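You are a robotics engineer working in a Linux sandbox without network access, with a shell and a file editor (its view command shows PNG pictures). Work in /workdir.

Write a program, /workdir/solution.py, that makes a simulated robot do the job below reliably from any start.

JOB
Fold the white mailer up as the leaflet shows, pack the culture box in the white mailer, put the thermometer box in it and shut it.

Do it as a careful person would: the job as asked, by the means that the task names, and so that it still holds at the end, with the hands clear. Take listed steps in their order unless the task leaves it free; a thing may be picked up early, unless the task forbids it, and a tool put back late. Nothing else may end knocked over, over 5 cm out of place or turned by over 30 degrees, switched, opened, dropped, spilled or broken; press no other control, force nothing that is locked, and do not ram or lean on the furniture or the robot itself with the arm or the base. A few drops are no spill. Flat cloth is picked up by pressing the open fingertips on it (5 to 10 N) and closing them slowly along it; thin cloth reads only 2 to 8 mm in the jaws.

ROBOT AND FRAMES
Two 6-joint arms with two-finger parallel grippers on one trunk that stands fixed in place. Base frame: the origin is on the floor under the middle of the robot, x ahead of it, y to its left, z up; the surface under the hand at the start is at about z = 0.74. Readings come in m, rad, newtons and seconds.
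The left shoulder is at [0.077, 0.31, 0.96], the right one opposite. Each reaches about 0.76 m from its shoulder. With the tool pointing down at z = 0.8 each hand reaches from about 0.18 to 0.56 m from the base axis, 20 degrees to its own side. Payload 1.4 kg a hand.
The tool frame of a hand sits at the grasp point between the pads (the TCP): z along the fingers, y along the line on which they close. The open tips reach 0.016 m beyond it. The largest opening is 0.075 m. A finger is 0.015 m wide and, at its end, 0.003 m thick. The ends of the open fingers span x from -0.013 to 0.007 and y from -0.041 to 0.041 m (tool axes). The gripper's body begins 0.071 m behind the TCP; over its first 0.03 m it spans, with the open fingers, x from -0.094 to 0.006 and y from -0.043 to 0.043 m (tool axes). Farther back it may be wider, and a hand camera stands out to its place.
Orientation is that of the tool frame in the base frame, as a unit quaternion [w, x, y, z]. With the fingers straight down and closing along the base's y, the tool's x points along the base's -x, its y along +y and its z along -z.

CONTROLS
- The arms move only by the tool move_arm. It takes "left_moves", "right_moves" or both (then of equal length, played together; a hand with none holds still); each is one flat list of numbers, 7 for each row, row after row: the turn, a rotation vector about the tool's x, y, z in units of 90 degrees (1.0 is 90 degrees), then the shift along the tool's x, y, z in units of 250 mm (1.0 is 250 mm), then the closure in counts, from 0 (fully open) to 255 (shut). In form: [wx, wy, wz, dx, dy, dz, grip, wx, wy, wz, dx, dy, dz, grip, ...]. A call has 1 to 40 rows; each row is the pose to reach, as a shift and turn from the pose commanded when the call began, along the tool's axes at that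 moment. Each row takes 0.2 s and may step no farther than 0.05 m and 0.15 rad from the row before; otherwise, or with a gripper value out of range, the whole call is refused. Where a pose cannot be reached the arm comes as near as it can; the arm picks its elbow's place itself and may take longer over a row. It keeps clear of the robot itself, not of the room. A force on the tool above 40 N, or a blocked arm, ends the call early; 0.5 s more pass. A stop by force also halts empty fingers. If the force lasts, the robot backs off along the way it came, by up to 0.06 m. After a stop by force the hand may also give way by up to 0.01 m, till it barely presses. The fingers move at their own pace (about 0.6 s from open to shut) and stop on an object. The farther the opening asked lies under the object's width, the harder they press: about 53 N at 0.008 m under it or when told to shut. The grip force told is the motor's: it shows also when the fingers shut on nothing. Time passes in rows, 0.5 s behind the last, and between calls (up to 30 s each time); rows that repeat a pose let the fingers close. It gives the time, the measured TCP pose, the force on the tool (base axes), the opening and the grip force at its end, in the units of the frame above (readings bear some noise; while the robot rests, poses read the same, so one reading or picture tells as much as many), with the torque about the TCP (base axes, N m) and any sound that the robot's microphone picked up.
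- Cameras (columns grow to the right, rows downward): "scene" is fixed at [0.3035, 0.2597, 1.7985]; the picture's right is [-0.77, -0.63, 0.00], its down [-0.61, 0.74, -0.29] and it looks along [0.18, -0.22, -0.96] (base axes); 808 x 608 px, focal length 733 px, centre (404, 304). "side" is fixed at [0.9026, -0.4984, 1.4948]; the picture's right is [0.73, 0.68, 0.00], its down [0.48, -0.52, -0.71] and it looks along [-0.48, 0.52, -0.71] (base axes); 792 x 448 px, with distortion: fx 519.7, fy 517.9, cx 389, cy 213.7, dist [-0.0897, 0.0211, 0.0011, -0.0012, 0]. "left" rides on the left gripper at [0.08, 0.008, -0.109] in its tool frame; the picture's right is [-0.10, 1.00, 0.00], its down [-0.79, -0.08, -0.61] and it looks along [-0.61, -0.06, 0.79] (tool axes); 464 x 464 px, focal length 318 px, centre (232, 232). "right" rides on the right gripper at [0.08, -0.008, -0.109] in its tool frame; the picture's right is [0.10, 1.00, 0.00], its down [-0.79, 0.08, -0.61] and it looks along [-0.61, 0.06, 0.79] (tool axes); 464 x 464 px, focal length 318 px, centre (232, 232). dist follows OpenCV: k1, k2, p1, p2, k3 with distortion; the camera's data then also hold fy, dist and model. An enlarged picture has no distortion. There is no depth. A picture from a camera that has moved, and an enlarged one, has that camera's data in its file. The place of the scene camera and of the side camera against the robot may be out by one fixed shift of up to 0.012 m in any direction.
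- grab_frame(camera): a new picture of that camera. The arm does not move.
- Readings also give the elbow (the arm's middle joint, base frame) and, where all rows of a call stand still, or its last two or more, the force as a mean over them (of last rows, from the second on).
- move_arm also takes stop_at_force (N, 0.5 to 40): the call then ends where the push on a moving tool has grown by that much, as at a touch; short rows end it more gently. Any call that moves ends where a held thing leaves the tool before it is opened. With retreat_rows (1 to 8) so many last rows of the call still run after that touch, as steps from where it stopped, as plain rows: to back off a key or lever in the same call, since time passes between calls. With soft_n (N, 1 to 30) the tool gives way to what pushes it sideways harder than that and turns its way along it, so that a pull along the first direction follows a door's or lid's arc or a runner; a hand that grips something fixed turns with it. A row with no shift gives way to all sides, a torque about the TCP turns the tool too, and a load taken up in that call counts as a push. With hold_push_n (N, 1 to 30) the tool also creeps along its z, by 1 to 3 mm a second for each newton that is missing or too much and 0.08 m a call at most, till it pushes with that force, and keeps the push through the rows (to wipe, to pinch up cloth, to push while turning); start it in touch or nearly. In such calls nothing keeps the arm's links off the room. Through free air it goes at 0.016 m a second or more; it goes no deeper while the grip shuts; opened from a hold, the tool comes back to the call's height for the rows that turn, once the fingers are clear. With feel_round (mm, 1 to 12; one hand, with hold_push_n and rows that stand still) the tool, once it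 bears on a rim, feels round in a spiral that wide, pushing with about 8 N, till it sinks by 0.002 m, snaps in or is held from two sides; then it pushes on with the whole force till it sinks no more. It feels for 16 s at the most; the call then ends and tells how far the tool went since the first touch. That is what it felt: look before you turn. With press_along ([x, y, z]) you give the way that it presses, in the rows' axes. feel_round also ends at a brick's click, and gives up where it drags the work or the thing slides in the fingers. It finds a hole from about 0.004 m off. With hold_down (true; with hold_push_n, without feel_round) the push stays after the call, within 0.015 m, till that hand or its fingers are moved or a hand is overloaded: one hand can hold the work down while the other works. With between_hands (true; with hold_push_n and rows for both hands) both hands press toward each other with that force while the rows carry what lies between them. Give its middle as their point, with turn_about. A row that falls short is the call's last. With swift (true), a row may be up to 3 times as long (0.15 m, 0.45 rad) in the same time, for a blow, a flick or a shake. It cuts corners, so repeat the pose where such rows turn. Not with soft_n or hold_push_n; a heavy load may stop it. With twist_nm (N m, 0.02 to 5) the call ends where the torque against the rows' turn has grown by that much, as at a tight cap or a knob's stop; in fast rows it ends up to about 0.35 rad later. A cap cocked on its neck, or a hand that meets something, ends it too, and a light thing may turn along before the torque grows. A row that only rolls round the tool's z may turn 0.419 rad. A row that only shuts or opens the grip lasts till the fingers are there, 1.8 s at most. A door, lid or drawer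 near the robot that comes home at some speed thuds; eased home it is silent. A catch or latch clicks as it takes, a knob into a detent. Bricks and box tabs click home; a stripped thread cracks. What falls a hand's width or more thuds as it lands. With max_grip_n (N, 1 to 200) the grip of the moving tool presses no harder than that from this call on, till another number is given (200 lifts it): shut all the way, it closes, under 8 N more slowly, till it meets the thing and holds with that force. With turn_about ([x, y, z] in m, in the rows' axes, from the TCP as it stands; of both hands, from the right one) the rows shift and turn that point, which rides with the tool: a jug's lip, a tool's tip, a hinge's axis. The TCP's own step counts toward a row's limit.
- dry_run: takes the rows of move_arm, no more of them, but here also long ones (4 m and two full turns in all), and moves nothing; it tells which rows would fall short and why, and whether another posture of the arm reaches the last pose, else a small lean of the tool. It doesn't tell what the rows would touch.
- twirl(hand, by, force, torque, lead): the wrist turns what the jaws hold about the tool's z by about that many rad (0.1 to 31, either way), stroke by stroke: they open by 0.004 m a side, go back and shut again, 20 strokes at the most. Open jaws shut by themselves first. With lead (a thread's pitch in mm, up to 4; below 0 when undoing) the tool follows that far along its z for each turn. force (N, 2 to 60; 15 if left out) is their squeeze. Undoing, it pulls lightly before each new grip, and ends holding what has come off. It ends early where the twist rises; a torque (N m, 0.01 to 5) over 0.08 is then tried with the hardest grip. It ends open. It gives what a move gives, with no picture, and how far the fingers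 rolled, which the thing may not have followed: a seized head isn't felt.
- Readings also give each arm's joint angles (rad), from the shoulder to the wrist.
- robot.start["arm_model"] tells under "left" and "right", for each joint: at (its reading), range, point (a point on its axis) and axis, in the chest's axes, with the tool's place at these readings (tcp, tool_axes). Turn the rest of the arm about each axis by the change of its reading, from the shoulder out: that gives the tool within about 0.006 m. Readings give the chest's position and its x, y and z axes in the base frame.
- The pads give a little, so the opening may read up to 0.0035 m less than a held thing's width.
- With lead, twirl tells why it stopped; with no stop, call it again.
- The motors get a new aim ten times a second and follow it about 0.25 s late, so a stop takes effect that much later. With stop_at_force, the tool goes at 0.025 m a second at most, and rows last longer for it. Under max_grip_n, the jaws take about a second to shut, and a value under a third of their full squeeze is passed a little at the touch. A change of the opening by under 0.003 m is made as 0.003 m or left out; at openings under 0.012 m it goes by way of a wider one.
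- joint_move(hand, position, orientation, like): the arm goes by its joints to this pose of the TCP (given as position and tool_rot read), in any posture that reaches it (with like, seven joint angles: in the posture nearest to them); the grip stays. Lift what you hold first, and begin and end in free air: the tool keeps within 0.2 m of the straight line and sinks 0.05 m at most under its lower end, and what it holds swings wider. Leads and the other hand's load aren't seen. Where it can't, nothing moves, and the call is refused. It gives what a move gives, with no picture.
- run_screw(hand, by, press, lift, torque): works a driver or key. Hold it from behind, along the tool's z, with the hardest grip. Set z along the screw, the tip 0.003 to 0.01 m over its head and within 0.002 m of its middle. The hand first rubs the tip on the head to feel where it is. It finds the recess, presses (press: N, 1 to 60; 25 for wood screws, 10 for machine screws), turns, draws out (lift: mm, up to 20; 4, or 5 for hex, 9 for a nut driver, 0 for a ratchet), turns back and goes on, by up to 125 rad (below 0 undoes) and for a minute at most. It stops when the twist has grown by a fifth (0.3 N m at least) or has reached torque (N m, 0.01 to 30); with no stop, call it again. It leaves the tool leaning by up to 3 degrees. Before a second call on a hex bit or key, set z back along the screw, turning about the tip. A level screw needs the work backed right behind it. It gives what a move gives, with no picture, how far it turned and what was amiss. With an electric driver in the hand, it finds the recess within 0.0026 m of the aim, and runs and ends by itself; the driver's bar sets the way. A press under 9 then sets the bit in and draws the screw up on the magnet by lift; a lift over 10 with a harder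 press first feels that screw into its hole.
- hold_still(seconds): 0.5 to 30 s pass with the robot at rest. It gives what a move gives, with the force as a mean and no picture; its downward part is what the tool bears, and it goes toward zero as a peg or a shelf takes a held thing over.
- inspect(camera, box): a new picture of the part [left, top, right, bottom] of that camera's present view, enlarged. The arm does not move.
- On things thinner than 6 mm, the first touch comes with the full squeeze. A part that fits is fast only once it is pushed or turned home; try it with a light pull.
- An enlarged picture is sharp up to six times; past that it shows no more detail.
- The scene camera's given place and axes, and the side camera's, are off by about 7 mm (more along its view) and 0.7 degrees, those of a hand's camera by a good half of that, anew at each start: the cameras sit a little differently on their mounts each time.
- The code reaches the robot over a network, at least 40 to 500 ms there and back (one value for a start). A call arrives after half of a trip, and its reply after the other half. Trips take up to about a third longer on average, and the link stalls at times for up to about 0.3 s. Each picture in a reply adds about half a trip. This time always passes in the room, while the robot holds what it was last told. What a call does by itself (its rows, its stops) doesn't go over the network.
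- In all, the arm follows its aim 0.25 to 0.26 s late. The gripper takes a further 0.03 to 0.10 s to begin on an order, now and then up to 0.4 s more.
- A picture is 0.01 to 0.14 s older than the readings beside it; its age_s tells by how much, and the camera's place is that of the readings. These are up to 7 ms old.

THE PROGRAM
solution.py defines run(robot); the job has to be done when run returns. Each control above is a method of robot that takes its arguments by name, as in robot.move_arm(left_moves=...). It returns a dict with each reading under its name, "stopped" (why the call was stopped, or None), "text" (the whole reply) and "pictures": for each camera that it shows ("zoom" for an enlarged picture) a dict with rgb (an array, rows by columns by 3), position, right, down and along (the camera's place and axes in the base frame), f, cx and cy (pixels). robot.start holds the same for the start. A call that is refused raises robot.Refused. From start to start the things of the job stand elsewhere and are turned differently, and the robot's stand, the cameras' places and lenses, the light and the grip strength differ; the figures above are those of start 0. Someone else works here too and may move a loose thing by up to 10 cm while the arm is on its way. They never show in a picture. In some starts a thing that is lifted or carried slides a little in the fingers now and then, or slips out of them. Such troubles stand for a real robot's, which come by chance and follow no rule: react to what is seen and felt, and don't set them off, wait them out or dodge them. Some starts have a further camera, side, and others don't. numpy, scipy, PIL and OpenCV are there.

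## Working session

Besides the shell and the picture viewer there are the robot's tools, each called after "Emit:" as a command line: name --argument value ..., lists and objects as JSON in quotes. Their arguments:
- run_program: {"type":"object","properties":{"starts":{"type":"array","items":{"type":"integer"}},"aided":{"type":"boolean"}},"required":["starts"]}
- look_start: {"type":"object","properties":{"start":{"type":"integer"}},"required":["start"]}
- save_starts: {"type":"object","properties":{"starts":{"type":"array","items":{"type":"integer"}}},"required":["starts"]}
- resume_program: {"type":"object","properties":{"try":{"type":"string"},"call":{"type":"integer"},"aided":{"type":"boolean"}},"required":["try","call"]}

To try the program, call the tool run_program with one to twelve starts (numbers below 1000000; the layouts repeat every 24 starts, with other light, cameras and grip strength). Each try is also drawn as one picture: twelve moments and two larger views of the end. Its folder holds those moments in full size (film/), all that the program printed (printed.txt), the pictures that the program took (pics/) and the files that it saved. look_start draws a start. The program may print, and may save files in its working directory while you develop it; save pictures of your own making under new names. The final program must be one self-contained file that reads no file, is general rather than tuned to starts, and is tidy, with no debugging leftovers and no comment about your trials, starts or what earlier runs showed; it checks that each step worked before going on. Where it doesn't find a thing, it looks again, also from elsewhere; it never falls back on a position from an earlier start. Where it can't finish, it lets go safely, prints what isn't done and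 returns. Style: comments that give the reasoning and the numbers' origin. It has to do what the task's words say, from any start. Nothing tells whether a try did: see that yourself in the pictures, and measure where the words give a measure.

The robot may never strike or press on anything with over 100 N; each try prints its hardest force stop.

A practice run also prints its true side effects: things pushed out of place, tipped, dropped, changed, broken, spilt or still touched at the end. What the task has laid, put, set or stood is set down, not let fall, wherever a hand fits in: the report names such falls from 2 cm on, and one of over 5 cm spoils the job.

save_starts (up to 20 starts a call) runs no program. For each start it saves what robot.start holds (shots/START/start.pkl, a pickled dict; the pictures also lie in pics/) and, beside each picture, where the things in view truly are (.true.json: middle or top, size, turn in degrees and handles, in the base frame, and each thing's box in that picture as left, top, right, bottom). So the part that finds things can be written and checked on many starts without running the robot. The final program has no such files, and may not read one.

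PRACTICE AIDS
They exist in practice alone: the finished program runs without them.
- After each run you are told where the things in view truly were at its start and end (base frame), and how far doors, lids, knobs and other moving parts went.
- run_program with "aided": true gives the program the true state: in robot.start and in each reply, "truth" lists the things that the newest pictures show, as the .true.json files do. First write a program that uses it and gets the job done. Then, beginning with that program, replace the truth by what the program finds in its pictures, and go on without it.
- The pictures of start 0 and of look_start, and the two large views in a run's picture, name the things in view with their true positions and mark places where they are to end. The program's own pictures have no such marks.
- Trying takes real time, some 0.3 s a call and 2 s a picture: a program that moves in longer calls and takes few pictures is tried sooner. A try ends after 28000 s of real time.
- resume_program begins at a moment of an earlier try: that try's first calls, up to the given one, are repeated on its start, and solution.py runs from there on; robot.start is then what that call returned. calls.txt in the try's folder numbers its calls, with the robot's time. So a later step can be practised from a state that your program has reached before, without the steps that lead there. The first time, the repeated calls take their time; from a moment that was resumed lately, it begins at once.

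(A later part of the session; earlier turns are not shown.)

```bash
cd /workdir; cat src/f_moves.py src/g_fold.py
```

```text
from e_survey import *


# ------------------------------------------------------ moves at the mailer
# Places are given in mm in the mailer's frame and for its right half (x > 0), which
# the right hand serves; with side = -1 they are mirrored for the left hand.
HAND_AT = {1: "right", -1: "left"}
SIDE_OF = {"right": 1, "left": -1}
PRESS = (0, 0, -20)
# How far a crease may be off its expected angle (rad): unbroken or latched, and once worked on.
FIRM, LOOSE = 0.01, 0.1


def attitude(side, lean, bearing, roll):
    """Tool axes in the mailer's frame, from degrees. The hand leans towards its own side
    (bearing 0) or the front (90); its camera faces the front (roll 0) or the middle (90)."""
    lean, bearing, roll = np.radians([lean, bearing, roll])
    axis = [np.sin(bearing), side * np.cos(bearing), 0]
    return turn(axis, lean) @ turn(EZ, -side * roll) @ frame(-EZ, -EY)


def of(panel, side):
    """The name of a panel on one side."""
    return panel if panel in PANELS else (panel, side)


class Mover(Survey):
    """Keeps track of the mailer's place and creases, and moves the hands in its frame."""

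    def __init__(self, robot):
        super().__init__(robot)
        self.angles = dict.fromkeys(CREASES, 0.0)
        self.give = dict.fromkeys(CREASES, FIRM)

    def degrees(self, crease, side=1):
        return np.degrees(self.angles[of(crease, side)])

    def expect(self, crease, side, degrees, give=LOOSE):
        self.angles[of(crease, side)], self.give[of(crease, side)] = np.radians(degrees), give

    def pictures(self):
        """The mailer as the scene camera and both hands see it."""
        corners = np.concatenate(panel_corners(self.base, self.angles))
        return [self.scene_picture(corners, 25)] + [self.hand_picture(hand) for hand in HANDS]

    def look(self, *searches, guesses=()):
        """Measure the mailer anew, with both hands clear of it. Each search is (crease, least,
        most degrees) for a crease that has been worked on, and each guess gives the degrees of
        several creases that might have come to rest so; the rest is followed up from where it was."""
        for hand, arm in self.arms.items():
            if arm.jolted:
                self.take_over(hand)
        for crease in [search[0] for search in searches] + [crease for guess in guesses for crease in guess]:
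            self.give[crease] = LOOSE
        # A wall that is up but not yet latched sags whenever it is jogged.
        sags = [(wall, self.degrees(wall) - 27, min(96, self.degrees(wall) + 12)) for wall in ("back", "front")
                if self.give[wall] == LOOSE and self.degrees(wall) > 40 and wall not in [s[0] for s in searches]]

        def fitted():
            pics = self.pictures()
            starts = [self.angles] + [{**self.angles, **{c: np.radians(v) for c, v in g.items()}} for g in guesses]
            best = max((fit_shape(pics, self.base, start, self.give, (20, 12, 6, 3, 3)) for start in starts),
                       key=lambda fit: fit.score)
            for search in sags + list(searches):
                best = best.searched(self.give, *search)
            return best

        shape = fitted()
        if shape.share() < 0.65:
            self.base = find_mailer(self.scene_picture(), self.base, self.angles, 45)
            shape = max(shape, fitted(), key=lambda fit: fit.share())
        self.base = shape.base
        need(shape.share() > 0.45, "the mailer does not look as it should")
        self.angles.update({crease: a for crease, a in shape.angles.items() if self.give[crease] == LOOSE})
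        return shape

    def at(self, side, point, posture, gap=0, finger=0, push=(0, 0, 0)):
        """An aim with a fingertip at point. finger 0 is the middle between the tips, 1 the
        finger that is nearer the mailer's middle at roll 0, and -1 the other."""
        mirror = np.array([side, 1, 1])
        r = attitude(side, *posture) if np.ndim(posture) == 1 else posture
        y = side * finger * 0.522 * gap / 1000
        tip = mirror * np.asarray(point, float) / 1000
        return Aim(self.base @ pose(r, tip - r @ [0, y, TIP_Z]), gap / 1000, self.base[:3, :3] @ (mirror * push), y)

    def tip_at(self, hand):
        """Where the fingertip that a hand works with is, in the mailer's frame (m)."""
        return apply(inv(self.base), self.arms[hand].tip())

    def arc(self, side, panel, creases, keys, finger=0):
        """Aims that keep a fingertip behind a panel while creases fold.

        Each key is (angle, place, posture, opening, push), with place and push as they would be
        in the flat blank; a push of one number is square to the panel.
        """
        keys = np.array([np.hstack([*key[1:4], key[4] * (1 if np.ndim(key[4]) else EZ), key[0]]) for key in keys], float)
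        mirror, aims = np.array([side, 1, 1]), []
        for a, b in zip(keys, keys[1:]):
            n = int(np.abs(b - a)[10:].sum() / 8) + 1
            for k in (a + (b - a) * i / n for i in range(bool(aims), n + 1)):
                angles = {**self.angles, **{of(crease, side): np.radians(v) for crease, v in zip(creases, k[10:])}}
                t = panel_poses(np.eye(4), angles)[of(panel, side)]
                aims.append(self.at(side, 1000 * mirror * apply(t, mirror * k[:3] / 1000), k[3:6], k[6], finger,
                                    mirror * (t[:3, :3] @ (mirror * k[7:10]))))
                aims[-1].angles, aims[-1].axes = angles, self.base[:3, :3] @ t[:3, :3]
        return aims

    def sweep(self, side, aims, most=6, backer=None):
        """Push along an arc. The arm gives 5 mm for each newton, so after every few aims the
        push is corrected, by most newtons at most, for what the fingertip lags behind; while
        it lags by over 5 mm, the arc waits for it. A backer is a hand that holds the work and
        has to push back as hard."""
        hand, extra = HAND_AT[side], np.zeros(3)
        arm = self.arms[hand]
        holding = self.arms[backer].goal if backer else None
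        for k in list(range(0, len(aims), 2)) + [len(aims) - 1]:
            part = aims[k:k + 2]
            axes = part[-1].axes
            for _ in range(3):
                paths = {hand: through(arm.goal, [aim.pushing(aim.push + aim.axes @ extra) for aim in part])}
                if backer:
                    paths[backer] = [holding.pushing(holding.push - aim.push * [0.8, 0.8, 0]) for aim in paths[hand]]
                self.follow(**paths)
                self.trace(hand, axes)
                spent = np.linalg.norm(extra) > 0.95 * most
                extra += 0.6 * axes.T @ arm.shortfall()
                extra *= min(1, most / (np.linalg.norm(extra) + 1e-9))
                lag = axes[:, 2] @ arm.miss()
                if lag < 0.005 or spent:
                    break
                part = part[-1:]
            need(lag < 0.028, "the %s hand is held up" % hand)

    def ready(self, side):
        """Where a hand waits: beside the mailer, clear of all its flaps."""
        return self.at(side, (240, -45, 170), (45, 10, -10), 75)

    def travel(self, side, *aims):
        """Through free air by way of these aims."""
        hand, path = HAND_AT[side], []
        for aim in aims:
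            path += self.swing(hand, aim, path[-1] if path else None)
        self.follow(0, **{hand: path})

    def backed(self, aim, by):
        """An aim drawn back along its fingers."""
        return aim.shifted(-by / 1000 * aim.t[:3, 2])

    def hold(self, side, point, posture, height=80):
        """Press a flat panel to the table."""
        hand, aim = HAND_AT[side], self.at(side, point, posture)
        self.travel(side, self.aside(side, self.backed(aim, height)), self.backed(aim, height))
        self.go(hand, self.backed(aim, 12), step=0.02, rest=0)
        self.go(hand, aim, aim.pushing(PRESS), step=0.007)
        # A call is stopped at 40 N; short of that, the harder the better.
        self.go(hand, aim.pushing(PRESS - np.clip(32 - self.reply[hand + "_force"][2], -8, 15) * EZ))

    def leave(self, side, height=80):
        """Draw a hand back along its fingers and take it aside."""
        hand = HAND_AT[side]
        aim = self.arms[hand].goal.pushing(0)
        self.go(hand, aim, self.backed(aim, height), step=0.02, rest=0)
        self.travel(side, self.aside(side, self.arms[hand].goal), self.ready(side))

    def aside(self, side, aim):
        """An aim moved up and out of the mailer, where the hand can turn without meeting the lid."""
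        x, y, z = 1000 * apply(inv(self.base), aim.tip())
        aim = aim.shifted(self.base[:3, :3] @ [side * max(0, 150 - side * x), 0, max(0, 110 - z)] / 1000)
        while self.margin(side, aim) < min(0.08, self.margin(side, self.ready(side)) - 0.01):
            aim = aim.towards(self.ready(side), 0.15)
        return aim

    def margin(self, side, aim):
        return self.arms[HAND_AT[side]].motor_angles(aim.t)[1]

    def crack(self, side, point, outward, span, lean, roll, to=40):
        """Break a crease of the flat blank with one hand.

        Nothing fits under flat board. So one fingertip presses at point, just inside the
        crease, and the other closes on the flap's edge. The hand then rolls about the first
        tip, and the second pad lifts the edge by friction.
        """
        hand = HAND_AT[side]
        arm = self.arms[hand]
        outward = np.array([side * outward[0], outward[1], 0])
        upright = attitude(side, lean, 90 * abs(outward[0]), roll)
        finger = -side * np.sign(upright[:, 1] @ outward)

        def pinch(degrees, gap, squeeze=0, push=(0, 0, -22)):
            rolled = turn(np.cross(outward, EZ), np.radians(degrees)) @ upright
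            aim = self.at(side, (*point, 3), rolled, gap, finger, push)
            aim.gap -= squeeze / 1000
            return aim

        # Rolled by -3.5 degrees, the outer tip is down on the table, 3 mm under the inner one.
        start = pinch(-3.5, 75).pushing(0)
        self.travel(side, start.shifted(0.07 * EZ))
        self.arrive(hand, start.shifted(0.01 * EZ), step=0.02)
        self.go(hand, start, pinch(-3.5, 75, push=(0, 0, -8)), step=0.005)
        # The edge takes about 2.5 N to lift and the inner tip slips at 11 N (friction is 0.5).
        arm.grip_limit = 9
        gap = span / 1.044 - 1.5
        self.go(hand, pinch(-3.5, gap, push=(0, 0, -8)), rest=3)
        self.go(hand, pinch(-3.5, gap), pinch(-3.5, gap, 12), rest=2)
        gap = 1000 * arm.opening
        # The edge comes 3 mm nearer to the inner tip as it rises, and that tip slips into the crease.
        self.go(hand, pinch(-3.5, gap, 12), pinch(3, gap, 12), step=0.002, rest=0)
        self.go(hand, pinch(to, gap - 3, 17), step=0.008)
        self.rep(hand, "rolled")
        arm.grip_limit = 200
        self.go(hand, pinch(to, 75), pinch(to, 75).pushing(0), pinch(to / 2, 75).shifted(0.04 * EZ),
                start.shifted(0.08 * EZ), step=0.016, rest=0)
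        self.travel(side, self.ready(side))
from f_moves import *


def onward(keys, rest):
    """The keys of an arc that still lie ahead of a crease at rest (degrees)."""
    return [key for key in keys if key[0] > rest + 4]


# A side flap's three creases (outer wall, wall top, inner wall) in the states that it comes to rest in.
SIDE_CREASES = ("outer", "top", "inner")
CRACKED, SPRUNG, STANDING, LATCHED = (0, 0, 13), (50, 42, 66), (88, 70, 108), (90, 80, 99)


class Folder(Mover):
    """Steps 2 to 5 of the leaflet. A crease springs back to a good half of the angle that it
    was folded to, so whatever is to stand upright is folded over to about 160 degrees."""

    def on_front(self, side, gap=0):
        """Fingers astride the front wall: low, or higher up once the wrist would meet the folded tuck."""
        x, z, lean = (58, 46, 43) if self.degrees("tuck") > 30 else (48, 22, 33)
        return self.at(side, (x, -61.5 - gap / 15, z), (lean, 0, -90), gap)

    def hold_front(self, side):
        hand = HAND_AT[side]
        self.travel(side, self.backed(self.on_front(side, 36), 75))
        self.arrive(hand, self.on_front(side, 36), step=0.016)
        self.go(hand, self.on_front(side), rest=2)
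        need(0.0005 < self.arms[hand].opening < 0.012 or self.fake, "the %s hand has missed the front wall" % hand)
        # The light mailer has gone along to where the fingers met.
        self.base = self.base @ pose(None, (self.tip_at(hand)[1] + FRONT_Y) * EY)
        self.go(hand, self.on_front(side).pushing(PRESS))
        self.rep(hand, "holding")
        self.expect("front", side, 90, self.give["front"])

    def leave_front(self, side):
        self.go(HAND_AT[side], self.arms[HAND_AT[side]].goal.pushing(0), self.on_front(side, 24))
        self.leave(side, 75)

    def raise_front(self):
        if self.degrees("front") < 10:
            self.crack(1, (70, -51), (0, -1), 73.7, 18, -90, 42)
            self.expect("front", 1, 20)
            self.look(("front", 0, 45))
            need(self.degrees("front") >= 10, "the front wall's crease has not broken")
        self.hold(-1, (35, 30, 3), (35, -5, 0))
        rest = self.degrees("front")
        low, high = (26, 40, -90), (24, 35, -90)
        keys = [(rest, (55, -135, -17), low, 75, 0), (rest + 2, (55, -115, -11), low, 75, (0, 2, 0.5))] + onward(
            [(35, (55, -107, -14), low, 75, (0, 2, 2)), (55, (55, -106, -7), low, 75, (0, 1, 3.5)),
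             (75, (55, -112, -1), low, 75, 4.5), (100, (55, -113, -2), high, 75, 5), (130, (55, -113, -2), high, 75, 5),
             (145, (55, -113, -1), high, 75, 9), (162, (55, -114, -1), high, 75, 20)], rest)
        aims = self.arc(1, "front", ["front"], keys, 1)
        self.travel(1, aims[0].shifted(0.05 * EZ))
        self.go("right", aims[0])
        self.sweep(1, aims)
        keys = [keys[-1], (140, (55, -113, -1), high, 75, 3), (90, (55, -113, -4), high, 75, 0),
                (75, (55, -150, -8), high, 75, 0)]
        self.go("right", *self.arc(1, "front", ["front"], keys, 1), step=0.02, rest=0)
        self.expect("front", 1, 86)
        self.leave(1, 20)
        self.leave(-1)

    def raise_back(self):
        """The back wall has no free edge, so it is lifted by the lid, and the lid by a wing."""
        if self.degrees("wing") < 10 and self.degrees("back") < 20:
            self.crack(1, (79, 197), (1, 0), 67.5, 39, 0, 38)
            self.expect("wing", 1, 20)
            self.look((("wing", 1), 0, 45))
            need(self.degrees("wing") >= 10, "the wing's crease has not broken")
        keys = [(0, (172, 196, 5), (57, 15, 0), 0, 0), (2, (132, 196, 0), (57, 15, 0), 0, 0),
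                (13, (118, 192, -12), (66, 15, 0), 0, 1), (35, (90, 185, -14), (76, 15, 15), 0, 1.2),
                (55, (82, 170, -9), (78, 3, 35), 0, 1.6), (70, (80, 160, -6), (72, -7, 55), 0, 2),
                (82, (76, 156, -5), (69, -10, 58), 0, 2.2)]
        slack = (36, (88, 183, -14), (76, 13, 18), 0, 0)
        if self.degrees("back") < 33:
            # The hand that holds the floor down is in the lid's way beyond 82 degrees ...
            self.hold(-1, (40, -18, 3), (20, 0, -90))
            aims = self.arc(1, "back", ["back"], keys)
            self.travel(1, aims[0].shifted(0.06 * EZ))
            self.go("right", aims[0])
            self.expect("back", 1, 45)
            self.sweep(1, aims, 3)
            self.go("right", *self.arc(1, "back", ["back"], keys[:3:-1] + [slack]), step=0.02)
            self.go("left", self.arms["left"].goal.pushing(0), self.at(-1, (85, -18, 60), (20, 0, -90)), step=0.02, rest=0)
        else:
            slack = (min(slack[0], self.degrees("back") - 4),) + slack[1:]
            aim = self.arc(1, "back", ["back"], [slack, slack])[0]
            self.travel(1, self.backed(aim, 90))
            self.go("right", aim)
        # ... so it moves out to the side flap for the rest of the way.
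        self.hold(-1, (196, -10, 3), (25, 20, 60), 50)
        keys = [slack] + keys[4:] + [(110, (72, 146, -5), (52, -28, 60), 0, 2.8), (135, (70, 118, -3), (36, -30, 60), 0, 4.5),
                                     (145, (70, 114, -3), (32, -30, 60), 0, 9), (162, (70, 114, -2), (28, -30, 60), 0, 20)]
        self.sweep(1, self.arc(1, "back", ["back"], keys), 3)
        keys = [keys[-1], keys[-3][:4] + (2,), keys[-4][:4] + (1,), (95, (76, 150, -6), (62, -15, 60), 0, 0),
                (86, (110, 150, -10), (60, -3, 50), 0, 0), (82, (180, 150, -14), (50, 15, 30), 0, 0)]
        self.go("right", *self.arc(1, "back", ["back"], keys), step=0.02, rest=0)
        self.expect("back", 1, 82)
        self.leave(1, 30)
        self.leave(-1)

    def fold_ear(self, side, ear):
        way = 1 if ear == "back ear" else -1
        postures = {-1: [(25, 45, -80), (38, 22, -84), (45, 14, -86), (46, 8, -86), (45, 2, -88), (41, -5, -94)],
                    1: [(58, 0, -4), (60, -2, -8), (60, 8, -10), (60, 29, -7), (43, 62, -32), (51, 65, -30)]}[way]
        keys = [(a, (x, 84 * way, -6), posture, 0, push) for a, x, posture, push in zip(
            (min(self.degrees(ear, side), 0) - 12, 10, 50, 90, 130, 161), (152, 146, 145, 145, 145, 145), postures,
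            (0, 0.8, 1.3, 1.6, 1.7, 2))]
        aims = self.arc(side, ear, [ear], keys)
        self.travel(side, self.backed(aims[0], 35).shifted(0.025 * EZ))
        self.go(HAND_AT[side], aims[0])
        self.sweep(side, aims, 2)
        back = [keys[-1], keys[-2][:4] + (0.7,), keys[-3][:4] + (0,), (60,) + keys[2][1:4] + (0,)]
        self.go(HAND_AT[side], *self.arc(side, ear, [ear], back), step=0.02, rest=0)
        self.expect(ear, side, 85)
        self.leave(side, 50)

    def loose_ears(self, side):
        return [ear for ear in ("front ear", "back ear") if self.degrees(ear, side) < 66]

    def fold_ears(self, side):
        self.hold_front(-side)
        for ear in self.loose_ears(side):
            self.fold_ear(side, ear)
        self.leave_front(-side)

    def right_back(self):
        """Stand the back wall up again: leaning out, it lifts its ears into the side flaps' way."""
        rest, place = self.degrees("back"), (130, 188, -6)
        self.hold_front(1)
        keys = [(rest - 7, place, (70, 15, 10), 0, 0), (rest, place, (69, 10, 10), 0, 0.2), (97, place, (66, 0, 10), 0, 0.8)]
        aims = self.arc(-1, "wing", ["back"], keys)
        start = self.backed(aims[0], 50)
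        self.travel(-1, start)
        self.go("left", aims[0])
        self.sweep(-1, aims, 1.5)
        self.go("left", aims[1].pushing(0), start, step=0.016, rest=0)
        self.expect("back", 1, 85)
        self.travel(-1, self.aside(-1, start), self.ready(-1))
        self.leave_front(1)

    def expect_side(self, side, state, give=LOOSE):
        for crease, degrees in zip(SIDE_CREASES, state):
            self.expect(crease, side, degrees, give)

    def latched(self, side):
        return self.give["outer", side] == FIRM and self.degrees("outer", side) > 45

    def look_at_side(self, side):
        states = [] if self.latched(side) else [CRACKED, SPRUNG, STANDING]
        self.look(guesses=[{(crease, side): v for crease, v in zip(SIDE_CREASES, state)} for state in states])

    def fold_side(self, side):
        """Lift a side flap, fold it over the ears, and pinch it till both tabs click into their slots."""
        hand = HAND_AT[side]
        arm = self.arms[hand]
        if self.degrees("outer", side) < 25 and self.degrees("inner", side) < 6:
            self.crack(side, (167, -5), (1, 0), 68, 24, 0, 33)
            self.expect("inner", side, CRACKED[2])
            self.look((("inner", side), 0, 40))
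            need(self.degrees("inner", side) >= 6, "the side flap's crease has not broken")
        self.hold_front(-side)
        self.clicks = 0
        low, near, far = (54, 16, 0), (192, -18, -1), (215, -18, -1)
        over = ((88, 92, 38), far, (28, 62, 0), 56, 2.2)
        if self.degrees("outer", side) < 25:
            entry = self.at(side, (255, -15, 7), low)
            self.travel(side, entry.shifted(0.06 * EZ))
            self.go(hand, entry, self.at(side, (226, -15, 6), low), step=0.008)
            # The first crease to yield takes all the bend; pushed near the inner crease, that is the top one.
            keys = [((0, 0, 14), (219, -16, -6), low, 0, 0.3), ((15, 10, 30), far, (52, 19, 0), 0, 1),
                    ((50, 8, 26), (205, -18, -1), (47, 23, 0), 0, 1.2), ((86, 8, 25), near, (42, 28, 0), 0, 2),
                    ((90, 18, 32), near, (40, 30, 0), 20, (1, 0, 4.5)), ((90, 45, 33), near, (36, 37, 0), 48, (1, 0, 4.5)),
                    ((88, 88, 33), near, (29, 52, 0), 48, (0.5, 0, 4)), over]
            self.sweep(side, self.arc(side, "inner", SIDE_CREASES, keys, 1), 2)
        else:
            # Half folded already: the open fingers come down on it and gather it in.
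            around = self.at(side, (118, -18, 50), (28, 70, 0), 75)
            self.travel(side, self.backed(around, 60))
            self.go(hand, around, self.arc(side, "inner", SIDE_CREASES, [over, over], 1)[0], step=0.006)
        self.expect_side(side, STANDING)
        arm.grip_limit = 25
        keys = [over, ((89, 92, 55), far, (27, 74, 0), 39, 1), ((89, 92, 70), far, (26, 90, 0), 24, 0)]
        self.go(hand, *self.arc(side, "inner", SIDE_CREASES, keys, 1), step=0.008)
        # A hard pinch drags the tabs over the floor to their slots; a light one, slid down, lets them in.
        shut = self.at(side, (100, -18, 25), (26, 90, 0))
        arm.grip_limit = 200
        self.go(hand, shut.pushing(3 * EZ), rest=4)
        self.rep(hand, "pinched")
        arm.grip_limit = 10
        self.go(hand, shut, rest=3)
        for depth in (0.003, 0.007, 0.011):
            if self.clicks < 2:
                self.go(hand, shut.shifted(-depth * EZ).pushing(-13 * EZ), step=0.008)
        self.go(hand, shut.shifted(-0.005 * EZ), rest=0)
        arm.grip_limit = 200
        self.go(hand, Aim(shut.t, 0.03), rest=1)
        self.go(hand, arm.goal.shifted(0.06 * EZ), step=0.02, rest=0)
        if self.clicks < 2:
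            aim = self.at(side, (98, -8, 67), (12, 30, -90))
            self.travel(side, self.backed(aim, 25))
            self.go(hand, self.backed(aim, 6), aim)
            for force in (7, 15, 25):
                if self.clicks < 2:
                    self.go(hand, aim.pushing(-force * EZ))
            self.go(hand, aim, self.backed(aim, 30), rest=0)
        if self.clicks >= 2:
            self.expect_side(side, LATCHED, FIRM)
            for ear in ("front ear", "back ear"):
                self.expect(ear, side, 90, FIRM)
        self.travel(side, self.aside(side, arm.goal), self.ready(side))
        self.leave_front(-side)
```

```bash
cd /workdir; cat src/h_lid.py src/i_plan.py src/k_push.py src/l_job.py
```

```text
from g_fold import *


class Closer(Folder):
    """Steps 6 and 7 of the leaflet."""

    def fold_tuck(self):
        """The left hand clamps lid and back wall at their crease; the right one bends the tuck."""
        posture = (73, 0, -90)
        around = self.at(-1, (77, 56, 101), posture, 44)
        self.travel(-1, self.backed(around, 90))
        self.arrive("left", around, step=0.016)
        self.go("left", self.at(-1, (77, 61.5, 101), posture), rest=3)
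        need(0.0005 < self.arms["left"].opening < 0.012 or self.fake, "the left hand has missed the lid")
        self.base = self.base @ pose(None, (self.tip_at("left")[1] - FRONT_Y) * EY)
        self.expect("lid", 1, 0)
        rest = self.degrees("tuck")
        place, posture = (-12, 291, -4), (42, 0, -90)
        keys = [(rest - 22, place, (55, 6, -90), 0, 0), (rest, place, (55, 6, -90), 0, 1)] + onward(
            [(18, place, (54, 14, -90), 0, 5), (30, place, (52, 14, -90), 12, 5), (55, place, (46, 0, -90), 48, 5),
             (90, (-12, 288, -2), posture, 58, 5), (122, (-12, 284, -1), posture, 50, 5)], rest)
        aims = self.arc(1, "tuck", ["tuck"], keys, 1)
        self.travel(1, aims[0].shifted(self.base[:3, :3] @ (0.14, 0, 0.01)))
        self.go("right", aims[0], step=0.02, rest=0)
        self.sweep(1, aims, 4, "left")
        keys = [keys[-1], keys[-2][:4] + (1.5,), (55, (-12, 288, -8), (46, 0, -90), 50, 0)]
        self.follow(0, right=through(self.arms["right"].goal, self.arc(1, "tuck", ["tuck"], keys, 1), 0.016),
                    left=[self.arms["left"].goal.pushing(0)])
        self.expect("tuck", 1, 66)
        self.leave(1, 20)
        self.go("left", around, rest=1)
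        self.leave(-1, 90)

    def fold_wing(self, side):
        """One finger pushes a wing in; then the hand pinches it flat against the lid."""
        hand, posture = HAND_AT[side], (70, 0, -90)
        self.hold_front(-side)
        rest = self.degrees("wing", side)
        keys = [(rest - 22, (130, 164, -3), posture, 75, 0), (rest, (129, 164, -3), posture, 75, 1.5)] + onward(
            [(60, (127, 164, -2), posture, 75, 3.5), (100, (126, 164, -1), posture, 60, 4),
             (125, (123, 164, 0), posture, 34, 2), (150, (120, 164, 0), posture, 21, 0)], rest)
        aims = self.arc(side, "wing", ["wing"], keys, 1)
        self.travel(side, self.backed(aims[0], 50))
        self.go(hand, aims[0])
        self.sweep(side, aims, 2)
        self.go(hand, self.at(side, (66, 58, 104), posture), rest=3)
        keys = [(172, (120, 164, 0), posture, 9, 0), (125, (123, 164, 0), posture, 40, 0),
                (95, (126, 164, -2), posture, 56, 0), (70, (126, 164, -12), posture, 62, 0)]
        self.go(hand, *self.arc(side, "wing", ["wing"], keys, 1), step=0.016, rest=0)
        self.expect("wing", side, 90)
        self.leave(side, 40)
        self.leave_front(-side)

    def over_corner(self, lid, along, tuck=None, down=0, bend=0, push=0, lift=0, tilt=0):
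        """The right hand's rear fingertip on the lid, along mm from its hinge, and the front one
        on the tuck, down mm from its crease; without tuck, the fingers are open. push and bend
        are the two tips' forces, square to the board."""
        angles = {**self.angles, "lid": np.radians(lid), **({"tuck": np.radians(tuck)} if tuck else {})}
        poses = panel_poses(np.eye(4), angles)
        rear = 1000 * apply(poses["lid"], np.array([-5, 124.5 + along, -lift]) / 1000)
        span = turn(EX, np.radians(tilt)) @ (-78.3 * EY)
        if tuck:
            span = 1000 * apply(poses["tuck"], np.array([-5, 244.1 + down, 0]) / 1000) - rear
        posture = turn(EX, np.arctan2(-span[2], -span[1])) @ attitude(1, 27, 0, -90)
        force = push * poses["lid"][:3, 2] + bend * poses["tuck"][:3, 2]
        aim = self.at(1, rear, posture, np.linalg.norm(span) / 1.044, -1, force)
        aim.angles, aim.axes = angles, self.base[:3, :3] @ poses["lid"][:3, :3]
        return aim

    def shut_lid(self):
        """The tuck clears the front wall only when bent past square, so the right hand pinches
        it round the lid's edge till it is inside. The left hand holds the mailer down."""
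        brace = self.at(-1, (101, -3, 67), (29, 0, 35))
        self.travel(-1, self.backed(brace, 50))
        self.arrive("left", self.backed(brace, 8))
        self.go("left", brace, brace.pushing(self.base[:3, :3] @ (3.5, 0, -24)), step=0.008)
        lid, tuck = min(self.degrees("lid"), 40), self.degrees("tuck")
        start = self.over_corner(lid, 96, lift=10, tilt=min(0, 20 - lid) * 0.7)
        self.travel(1, self.backed(start, 70))
        self.go("right", start)
        self.sweep(1, [self.over_corner(a, 96, push=min(2.2, 0.12 * (a - lid)), tilt=min(0, 20 - a) * 0.7)
                       for a in np.linspace(lid, 40, int((40 - lid) / 8) + 1)], 1.5)
        self.arms["right"].grip_limit = 14
        self.sweep(1, [self.over_corner(*key) for key in [
            (40, 94, tuck - 12, 38, 0, 1.5), (40, 92, tuck, 38, 0.5, 1), (40, 90, max(tuck, 82), 38, 2, 0.2),
            (41, 88, max(tuck, 95), 38, 3.2, 0.4), (42, 86, 106, 38, 4.2, 1), (46, 86, 114, 37, 5, 1.8),
            (53, 86, 114, 37, 5, 2.2), (59, 86, 114, 36, 5, 2.4), (64, 86, 113, 35, 5, 2.4), (69, 87, 110, 33, 4.8, 2.4)]], 3)
        self.peek("tuck in")
        self.arms["right"].grip_limit = 200
        self.expect("tuck", 1, 96)
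        self.sweep(1, [self.over_corner(70, 90, 90, 22, 0, 2.5)] + [
            self.over_corner(a, along, push=push) for a, along, push in [(72, 94, 3), (78, 98, 3.5), (84, 100, 4), (90, 102, 5)]], 4)
        self.go("right", self.over_corner(90, 102, push=10))
        self.rep("right", "pressed")
        self.go("right", self.over_corner(90, 102), self.over_corner(90, 102, lift=25), step=0.006)
        self.expect("lid", 1, 90)
        self.expect("tuck", 1, 90)
        self.leave(1, 40)
        self.leave(-1, 40)
from h_lid import *

# ------------------------------------------------ pushing the blank into place
# The flat blank cannot be gripped, and a finger pressed on it slips; so it is pushed by its edges.
# It slides slowly, so a push f at r from its centroid moves it along f and turns it by r x f / RHO^2.
# Poses on the table are complex numbers here: a place and a heading of length 1.
CENTROID, RHO = 0.07j, 0.17
TRAVELS = np.array([3, 6, 10, 15, 22, 32, 45, 62, 82, 105, 130, 160, 195]) / 1000
# A fingertip is about 5 mm in radius, and is set down this far off the edge.
TIP_RADIUS, RUN_UP = 0.005, 0.012
SHOULDERS = {hand: 0.06 + 0.3j * SIDE[hand] for hand in HANDS}


def flat(pts):
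    return pts[..., 0] + 1j * pts[..., 1]


def on_table(z):
    return np.stack([np.real(z), np.imag(z), np.full(np.shape(z), TABLE)], -1)


def make_pushes():
    """All pushes, in the frame of the blank before them: where the fingertip is set down and, for
    each of TRAVELS, the blank's place and heading, and the tip's place and way."""
    # Straight pieces of the outline with room for a finger: (x, y in mm, outward normal in degrees).
    edges = [(28, -124.7, -90), (75, -124.7, -90), (118, -121.5, -87), (157.9, -92, 0), (190, -58, -87), (220, -56.6, -87),
             (238, -32.4, 0), (234.9, 0, 0), (238, 32.4, 0), (220, 56.6, 87), (190, 58, 87), (157.9, 92, 0),
             (139, 166.5, -32), (146.5, 199, 0), (125, 226.8, 70), (87.6, 266, 0), (45, 302, 90)]
    edges += [(-x, y, 180 - a) for x, y, a in edges]
    # Friction on the edge holds up to 26 degrees off its normal; half of that is left for errors.
    x, y, a, slant = np.array([(*edge, slant) for edge in edges for slant in (-13, 0, 13)]).T[..., None]
    normal = np.exp(1j * np.radians(a))
    touch, force = (x + 1j * y) / 1000, -normal * np.exp(1j * np.radians(slant))
    spin = (np.conj(touch - CENTROID) * force).imag / RHO ** 2 + 1e-6
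    way = force + 1j * spin * (touch - CENTROID)
    heading = np.exp(1j * spin * TRAVELS / np.abs(way))
    place = (CENTROID + 1j * force / spin) * (1 - heading)
    tip = touch + TIP_RADIUS * normal
    return tip + RUN_UP * normal, place, heading, place + heading * tip, heading * way / np.abs(way)


PUSH_START, PUSH_PLACE, PUSH_HEADING, PUSH_TIP, PUSH_WAY = make_pushes()
SPARSE_RIM = flat(blank_outline(0.045)[0])
SPARSE_RIM = SPARSE_RIM[(np.abs(SPARSE_RIM.real) > 0.135) | (np.abs(SPARSE_RIM.imag - 0.06) > 0.16)]


def in_place(place, heading, goal, slack=1.0):
    """Whether the blank lies where the folds have room: 7 mm along x, 12 mm across, 3 degrees."""
    off = place - goal
    return (np.abs(off.real) < 0.007 * slack) & (np.abs(off.imag) < 0.012 * slack) & (np.abs(np.angle(1j * heading)) < 0.052 * slack)


def plan_pushes(table, room, place, heading, goal, width=120):
    """Beam search for the fewest pushes that bring the blank to goal with its lid straight ahead.
    room is the map of distances to obstacles. Each push is (hand, number, travel's number, place, heading)."""
    def clearance(places, headings):
        rim = places[..., None] + headings[..., None] * SPARSE_RIM
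        # The robot's stand begins behind x = 0.08.
        return np.minimum(table.read(room, on_table(rim)), rim.real - 0.08).min(-1)

    wanted = min(0.025, *clearance(np.array([place, goal]), np.array([heading, -1j]))) - 0.003
    places, headings, plans, nearest = np.array([place]), np.array([heading]), [[]], (np.inf, [])
    for _ in range(7):
        p, h = places[:, None, None], headings[:, None, None]
        tips, ways = p + h * np.concatenate([PUSH_START, PUSH_TIP], 1), h * np.concatenate([PUSH_WAY[:, :1], PUSH_WAY], 1)
        pts = on_table(tips)
        free = (table.read(table.inset, pts) > 0.015) & (table.read(room, pts) > 0.04) & (tips.real > 0.21)
        radii = []
        for shoulder in SHOULDERS.values():
            # Far out the fingers have to slant outwards; pushed that way, their tip would dig in.
            r = np.abs(tips - shoulder)
            outwards = (ways * np.conj(tips - shoulder)).real / r
            radii.append(np.maximum.accumulate(np.where((r > 0.19) & (r < np.where(outwards > 0.3, 0.47, 0.57)), r, np.inf), 2))
        free = np.logical_and.accumulate(free & np.isfinite(np.min(radii, 0)), 2)[..., 1:]
        after, turned = p + h * PUSH_PLACE, h * PUSH_HEADING
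        free[free] = (clearance(after[free], turned[free]) > wanted) & (
            table.read(table.inset, on_table(after[free] + turned[free] * CENTROID)) > 0.07)
        found = np.argwhere(np.logical_and.accumulate(free, 2))
        if not len(found):
            break
        after, turned = after[tuple(found.T)], turned[tuple(found.T)]
        off, angle = after - goal + CENTROID * (turned + 1j), np.angle(1j * turned)
        distance = np.hypot(np.abs(off), 1.3 * RHO * angle)
        # Of poses that are much alike only the best goes on, so that detours get their turn.
        grain = 2.0 ** np.round(np.log2(0.004 + distance / 8))
        cells = np.round(np.c_[off.real, off.imag, RHO * angle] / grain[:, None]) @ [1, 1e3, 1e6] + grain
        order = np.argsort(distance)
        order = order[np.sort(np.unique(cells[order], return_index=True)[1])[:width]]
        plans = [plans[i] + [(HANDS[int(radii[1][i, k, j + 1] < radii[0][i, k, j + 1])], k, j, places[i], headings[i])]
                 for i, k, j in found[order]]
        places, headings = after[order], turned[order]
        done = np.flatnonzero(in_place(places, headings, goal, 0.7))
        if len(done):
            return plans[done[0]]
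        nearest = min(nearest, (distance.min() + 0.003 * len(plans[0]), plans[0]), key=lambda c: c[0])
    return nearest[1]
from j_pack import *


class Arranger(Packer):
    """Lays the work out: the blank square before the robot with its lid away from it, the boxes beside it."""

    def __init__(self, robot):
        super().__init__(robot)
        self.table = self.goal = None

    def map_table(self):
        views = [(self.scene_picture(), self.white["scene"])]
        for hand, name in zip(HANDS, SIZES):
            views.append((self.overview(hand), self.white[hand]))
            if not self.spot(name, views[-1][0], hand):
                self.find_box(name, hand)
            self.park(*HANDS)
        self.table = Table(views, panel_corners(self.base, {}) + [corners_of(*box) for box in self.boxes.items()])
        # Both arms reach all folds with the floor's middle between x = 0.335 and 0.4, and folding shoves it
        # ahead. The tuck ends 0.302 m beyond it, short of the leaflet; a finger needs the table 0.06 m before it.
        self.goal = np.clip(max(min(0.355, self.table.far - 0.32), self.table.near + 0.06), 0.335, 0.39)

    def laid_out(self, slack=1.0):
        return in_place(flat(self.base[:3, 3]), flat(self.base[:3, 0]), self.goal, slack)

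    def pushes(self, boxes):
        """Pushes that keep clear of the leaflet and of these boxes."""
        room = self.table.distances(1 - self.table.drawn([corners_of(name, self.boxes[name]) for name in boxes]))
        return plan_pushes(self.table, np.minimum(room, self.table.room), flat(self.base[:3, 3]), flat(self.base[:3, 0]), self.goal)

    def swept(self):
        """Points that the blank's rim passes on the shortest way to its place."""
        pts = [self.goal - 1j * SPARSE_RIM]
        for _, k, j, place, heading in [] if self.laid_out() else self.pushes([]):
            pts.append((place + heading * (PUSH_PLACE[k, :j + 1, None] + PUSH_HEADING[k, :j + 1, None] * SPARSE_RIM)).ravel())
        return np.concatenate(pts)

    def suits(self, name, t, swept, ease):
        """Whether a box at t would be out of the way, and could be packed from there with this ease."""
        hand = self.hand_for(name)
        rim = flat(apply(t, box_corners(np.linspace(-0.5, 0.5, 5), (-0.5, 0.5), (0,)) * SIZES[name]))
        end = self.beside(name, SIDE_OF[hand], 0, pose(turn(EZ, -np.pi / 2), on_table(self.goal)))
        # While they fold, the hands come down to the boxes' height 0.28 m to the side, and 0.36 m at the side flaps.
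        clear = not len(swept) or (np.abs(rim[:, None] - swept).min() > 0.045 and np.all(
            np.abs(rim.imag) > np.where(np.abs(rim.real - self.goal) < 0.07, 0.375, 0.3)))
        return (clear and self.table.read(self.table.inset, on_table(rim)).min() > ease / 5
                and self.best_grip(name, hand, t, end, PACKING_GRIPS[name])[0] > ease)

    def better_place(self, name, swept):
        """The nearest place that suits a box; None if it lies at one, or if there is none."""
        hand, box = self.hand_for(name), self.boxes[name]
        if self.suits(name, box, swept, 0.07):
            return None
        # The camera is to face the robot there, more or less.
        spots = [pose(turn(EZ, np.pi + SIDE[hand] * yaw), [x, y * SIDE[hand], box[2, 3]])
                 for x in np.arange(0.26, 0.53, 0.02) for y in np.arange(0.34, 0.52, 0.02) for yaw in (-0.5, 0, 0.5, 1)]
        spots.sort(key=lambda t: apart(t, box)[0] - 0.5 * abs(t[1, 3]))
        return next((t for t in spots if self.suits(name, t, swept, 0.15)), None)

    def push_blank(self):
        """Plan the pushes anew and make the first of them."""
        plan = self.pushes(self.boxes)
        need(plan, "there is no room to push the blank")
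        hand, k, j, place, heading = plan[0]
        arm = self.arms[hand]
        aims = self.poking(hand, on_table(place + heading * np.r_[PUSH_START[k], PUSH_TIP[k, :j + 1]]))
        self.follow(0, **{hand: self.flight(hand, aims[0].shifted(0.05 * EZ))})
        self.arrive(hand, aims[0].shifted(0.008 * EZ), step=0.016)
        # The edge is 3 mm high, so the tip slides on the table, with 3 N; its drag is made up for as it shows.
        self.go(hand, aims[0], aims[0].pushing(-3 * EZ))
        path, drag = through(aims[0], aims[1:], 0.01), 2.5
        steps = [(b, unit(b.tip() - a.tip())) for a, b in zip([aims[0]] + path, path)]

        def slide(part):
            self.follow(**{hand: [aim.pushing(drag * way - 3 * EZ) for aim, way in part]})
            return np.clip(drag + 0.7 * arm.shortfall() @ part[-1][1], 0, 5)

        for i in range(0, len(steps), 6):
            drag = slide(steps[i:i + 6])
        for _ in range(2):
            if arm.miss() @ steps[-1][1] > 0.002:
                drag = slide(steps[-1:])
        self.resume(hand)
        self.go(hand, arm.goal.shifted(0.05 * EZ - 0.008 * steps[-1][1]), step=0.02, rest=0)
        self.park(hand)
        self.expected = (place + heading * PUSH_PLACE[k, j], heading * PUSH_HEADING[k, j], len(plan), hand, k, TRAVELS[j])
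from k_push import *


# ------------------------------------------------------------------ the job
class Job(Arranger):
    """The steps in their order; each is checked in pictures, and repeated if it has not worked."""

    def __init__(self, robot):
        super().__init__(robot)
        self.shut = False

    def withdraw(self, hand):
        """Stop pushing, set down what the hand carries, open it, and draw it back from the work."""
        arm = self.arms[hand]
        self.resume(hand)
        while arm.carrying and arm.opening > 0.02 and arm.miss()[2] > -0.006 and arm.goal.tip()[2] > TABLE + 0.012:
            self.go(hand, arm.goal.shifted(-0.008 * EZ), rest=2)
        arm.carrying, arm.grip_limit = False, 200
        self.go(hand, Aim(arm.goal.t, min(OPEN, arm.opening + 0.02)))
        if self.degrees("front") < 10:
            self.go(hand, self.backed(arm.goal, 70 * (lowest(arm.goal.t) < TABLE + 0.05)), step=0.02, rest=0)
            self.park(hand)
        elif lowest(arm.goal.t) < TABLE + 0.14:
            self.leave(SIDE_OF[hand], 70)
        else:
            self.travel(SIDE_OF[hand], self.aside(SIDE_OF[hand], arm.goal), self.ready(SIDE_OF[hand]))

    def let_go(self):
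        """After a mishap the hand that works goes first, and the one that holds the work down last."""
        for hand in sorted(HANDS, key=lambda hand: np.linalg.norm(self.arms[hand].goal.push)):
            for _ in range(3):
                try:
                    self.withdraw(hand)
                    break
                except (Trouble, self.robot.Refused):
                    self.take_over(hand)

    def attempt(self, what, action):
        """Whether an action went through without a mishap."""
        try:
            action()
            return True
        except (Trouble, self.robot.Refused) as trouble:
            print("While %s: %s" % (what, trouble))
            self.let_go()
            return False

    def step(self, what, done, work, check, tries=3, enough=None):
        """Work and check till a step is done. If it never is, the job goes on only if that is enough."""
        for _ in range(tries):
            if done():
                return
            self.attempt(what, work)
            need(self.attempt(what, check) or self.attempt(what, check), "the outcome of %s cannot be seen" % what)
        need((enough or done)(), "%s did not come right in %d tries" % (what, tries))

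    def put_aside(self, name, swept=()):
        self.step("moving the %s aside" % name, lambda: self.better_place(name, swept) is None,
                  lambda: self.move_box(name, self.better_place(name, swept)),
                  lambda: (self.find_box(name, self.hand_for(name)), self.park(self.hand_for(name))), enough=lambda: True)

    def lay_out(self):
        self.map_table()
        swept = self.swept()
        for name in SIZES:
            self.put_aside(name, swept)
        self.step("laying the blank out", self.laid_out, self.push_blank, self.find_blank, 16, lambda: self.laid_out(2))
        for side in HAND_AT:
            self.travel(side, self.ready(side))
        self.look()

    def fold_walls(self):
        def ears(ear):
            return [((ear, side), -60, 20) for side in HAND_AT]

        self.step("raising the front wall", lambda: self.degrees("front") > 79, self.raise_front,
                  lambda: self.look(("front", 0, 110), *ears("front ear")), enough=lambda: self.degrees("front") > 70)
        self.step("raising the back wall", lambda: self.degrees("back") > 79, self.raise_back,
                  lambda: self.look(("back", 0, 110), ("lid", -20, 40), (("wing", 1), 0, 45), *ears("back ear")),
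                  enough=lambda: self.degrees("back") > 70)

    def fold_in_ears(self):
        for side in HAND_AT:
            self.step("folding the ears in", lambda: not self.loose_ears(side), lambda: self.fold_ears(side),
                      lambda: self.look((("front ear", side), -50, 110), (("back ear", side), -50, 110)))

    def fold_sides(self):
        def work():
            if self.degrees("back") < 81:
                self.right_back()
                self.look()
            self.fold_side(side)

        for side in HAND_AT:
            self.step("folding a side wall", lambda: self.latched(side), work, lambda: self.look_at_side(side))

    def pack_box(self, name):
        def work():
            self.put_aside(name)
            self.pack(name)

        self.step("packing the " + name, lambda: name in self.packed, work, lambda: (self.look_for(name), self.look()), 4)

    def fold_flaps(self):
        self.step("folding the tuck", lambda: self.degrees("tuck") > 50, self.fold_tuck, lambda: self.look(("tuck", 0, 100)))
        for side in HAND_AT:
            self.step("folding a wing", lambda: self.degrees("wing", side) > 84, lambda: self.fold_wing(side),
                      lambda: self.look((("wing", side), 0, 120)))

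    def look_at_lid(self):
        """A lid that has not caught springs back to about 55 degrees, with the tuck in plain view."""
        shape = self.look(("lid", 30, 92), guesses=[{"lid": 55, "tuck": tuck} for tuck in (55, 66, 97)])
        self.shut = self.degrees("lid") > 84 and shape.share() > 0.75

    def close(self):
        self.step("shutting the lid", lambda: self.shut, self.shut_lid, self.look_at_lid, 4)
        self.park(*HANDS)

    def stages(self):
        return [("finding the blank", self.survey), ("laying the work out", self.lay_out),
                ("raising the front and back walls", self.fold_walls), ("folding the ears in", self.fold_in_ears),
                ("folding the side walls", self.fold_sides), ("packing the culture box", lambda: self.pack_box(CULTURE)),
                ("packing the thermometer box", lambda: self.pack_box(THERMOMETER)),
                ("folding the tuck and the wings", self.fold_flaps), ("shutting the lid", self.close)]


def run(robot):
    job = Job(robot)
    stages = job.stages()
    for k, (_, stage) in enumerate(stages):
        try:
            stage()
        except (Trouble, robot.Refused) as trouble:
            job.let_go()
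            print("Stopped: %s. Not done: %s." % (trouble, ", ".join(name for name, _ in stages[k:])))
            return
    print("The mailer is folded, packed and shut.")
```

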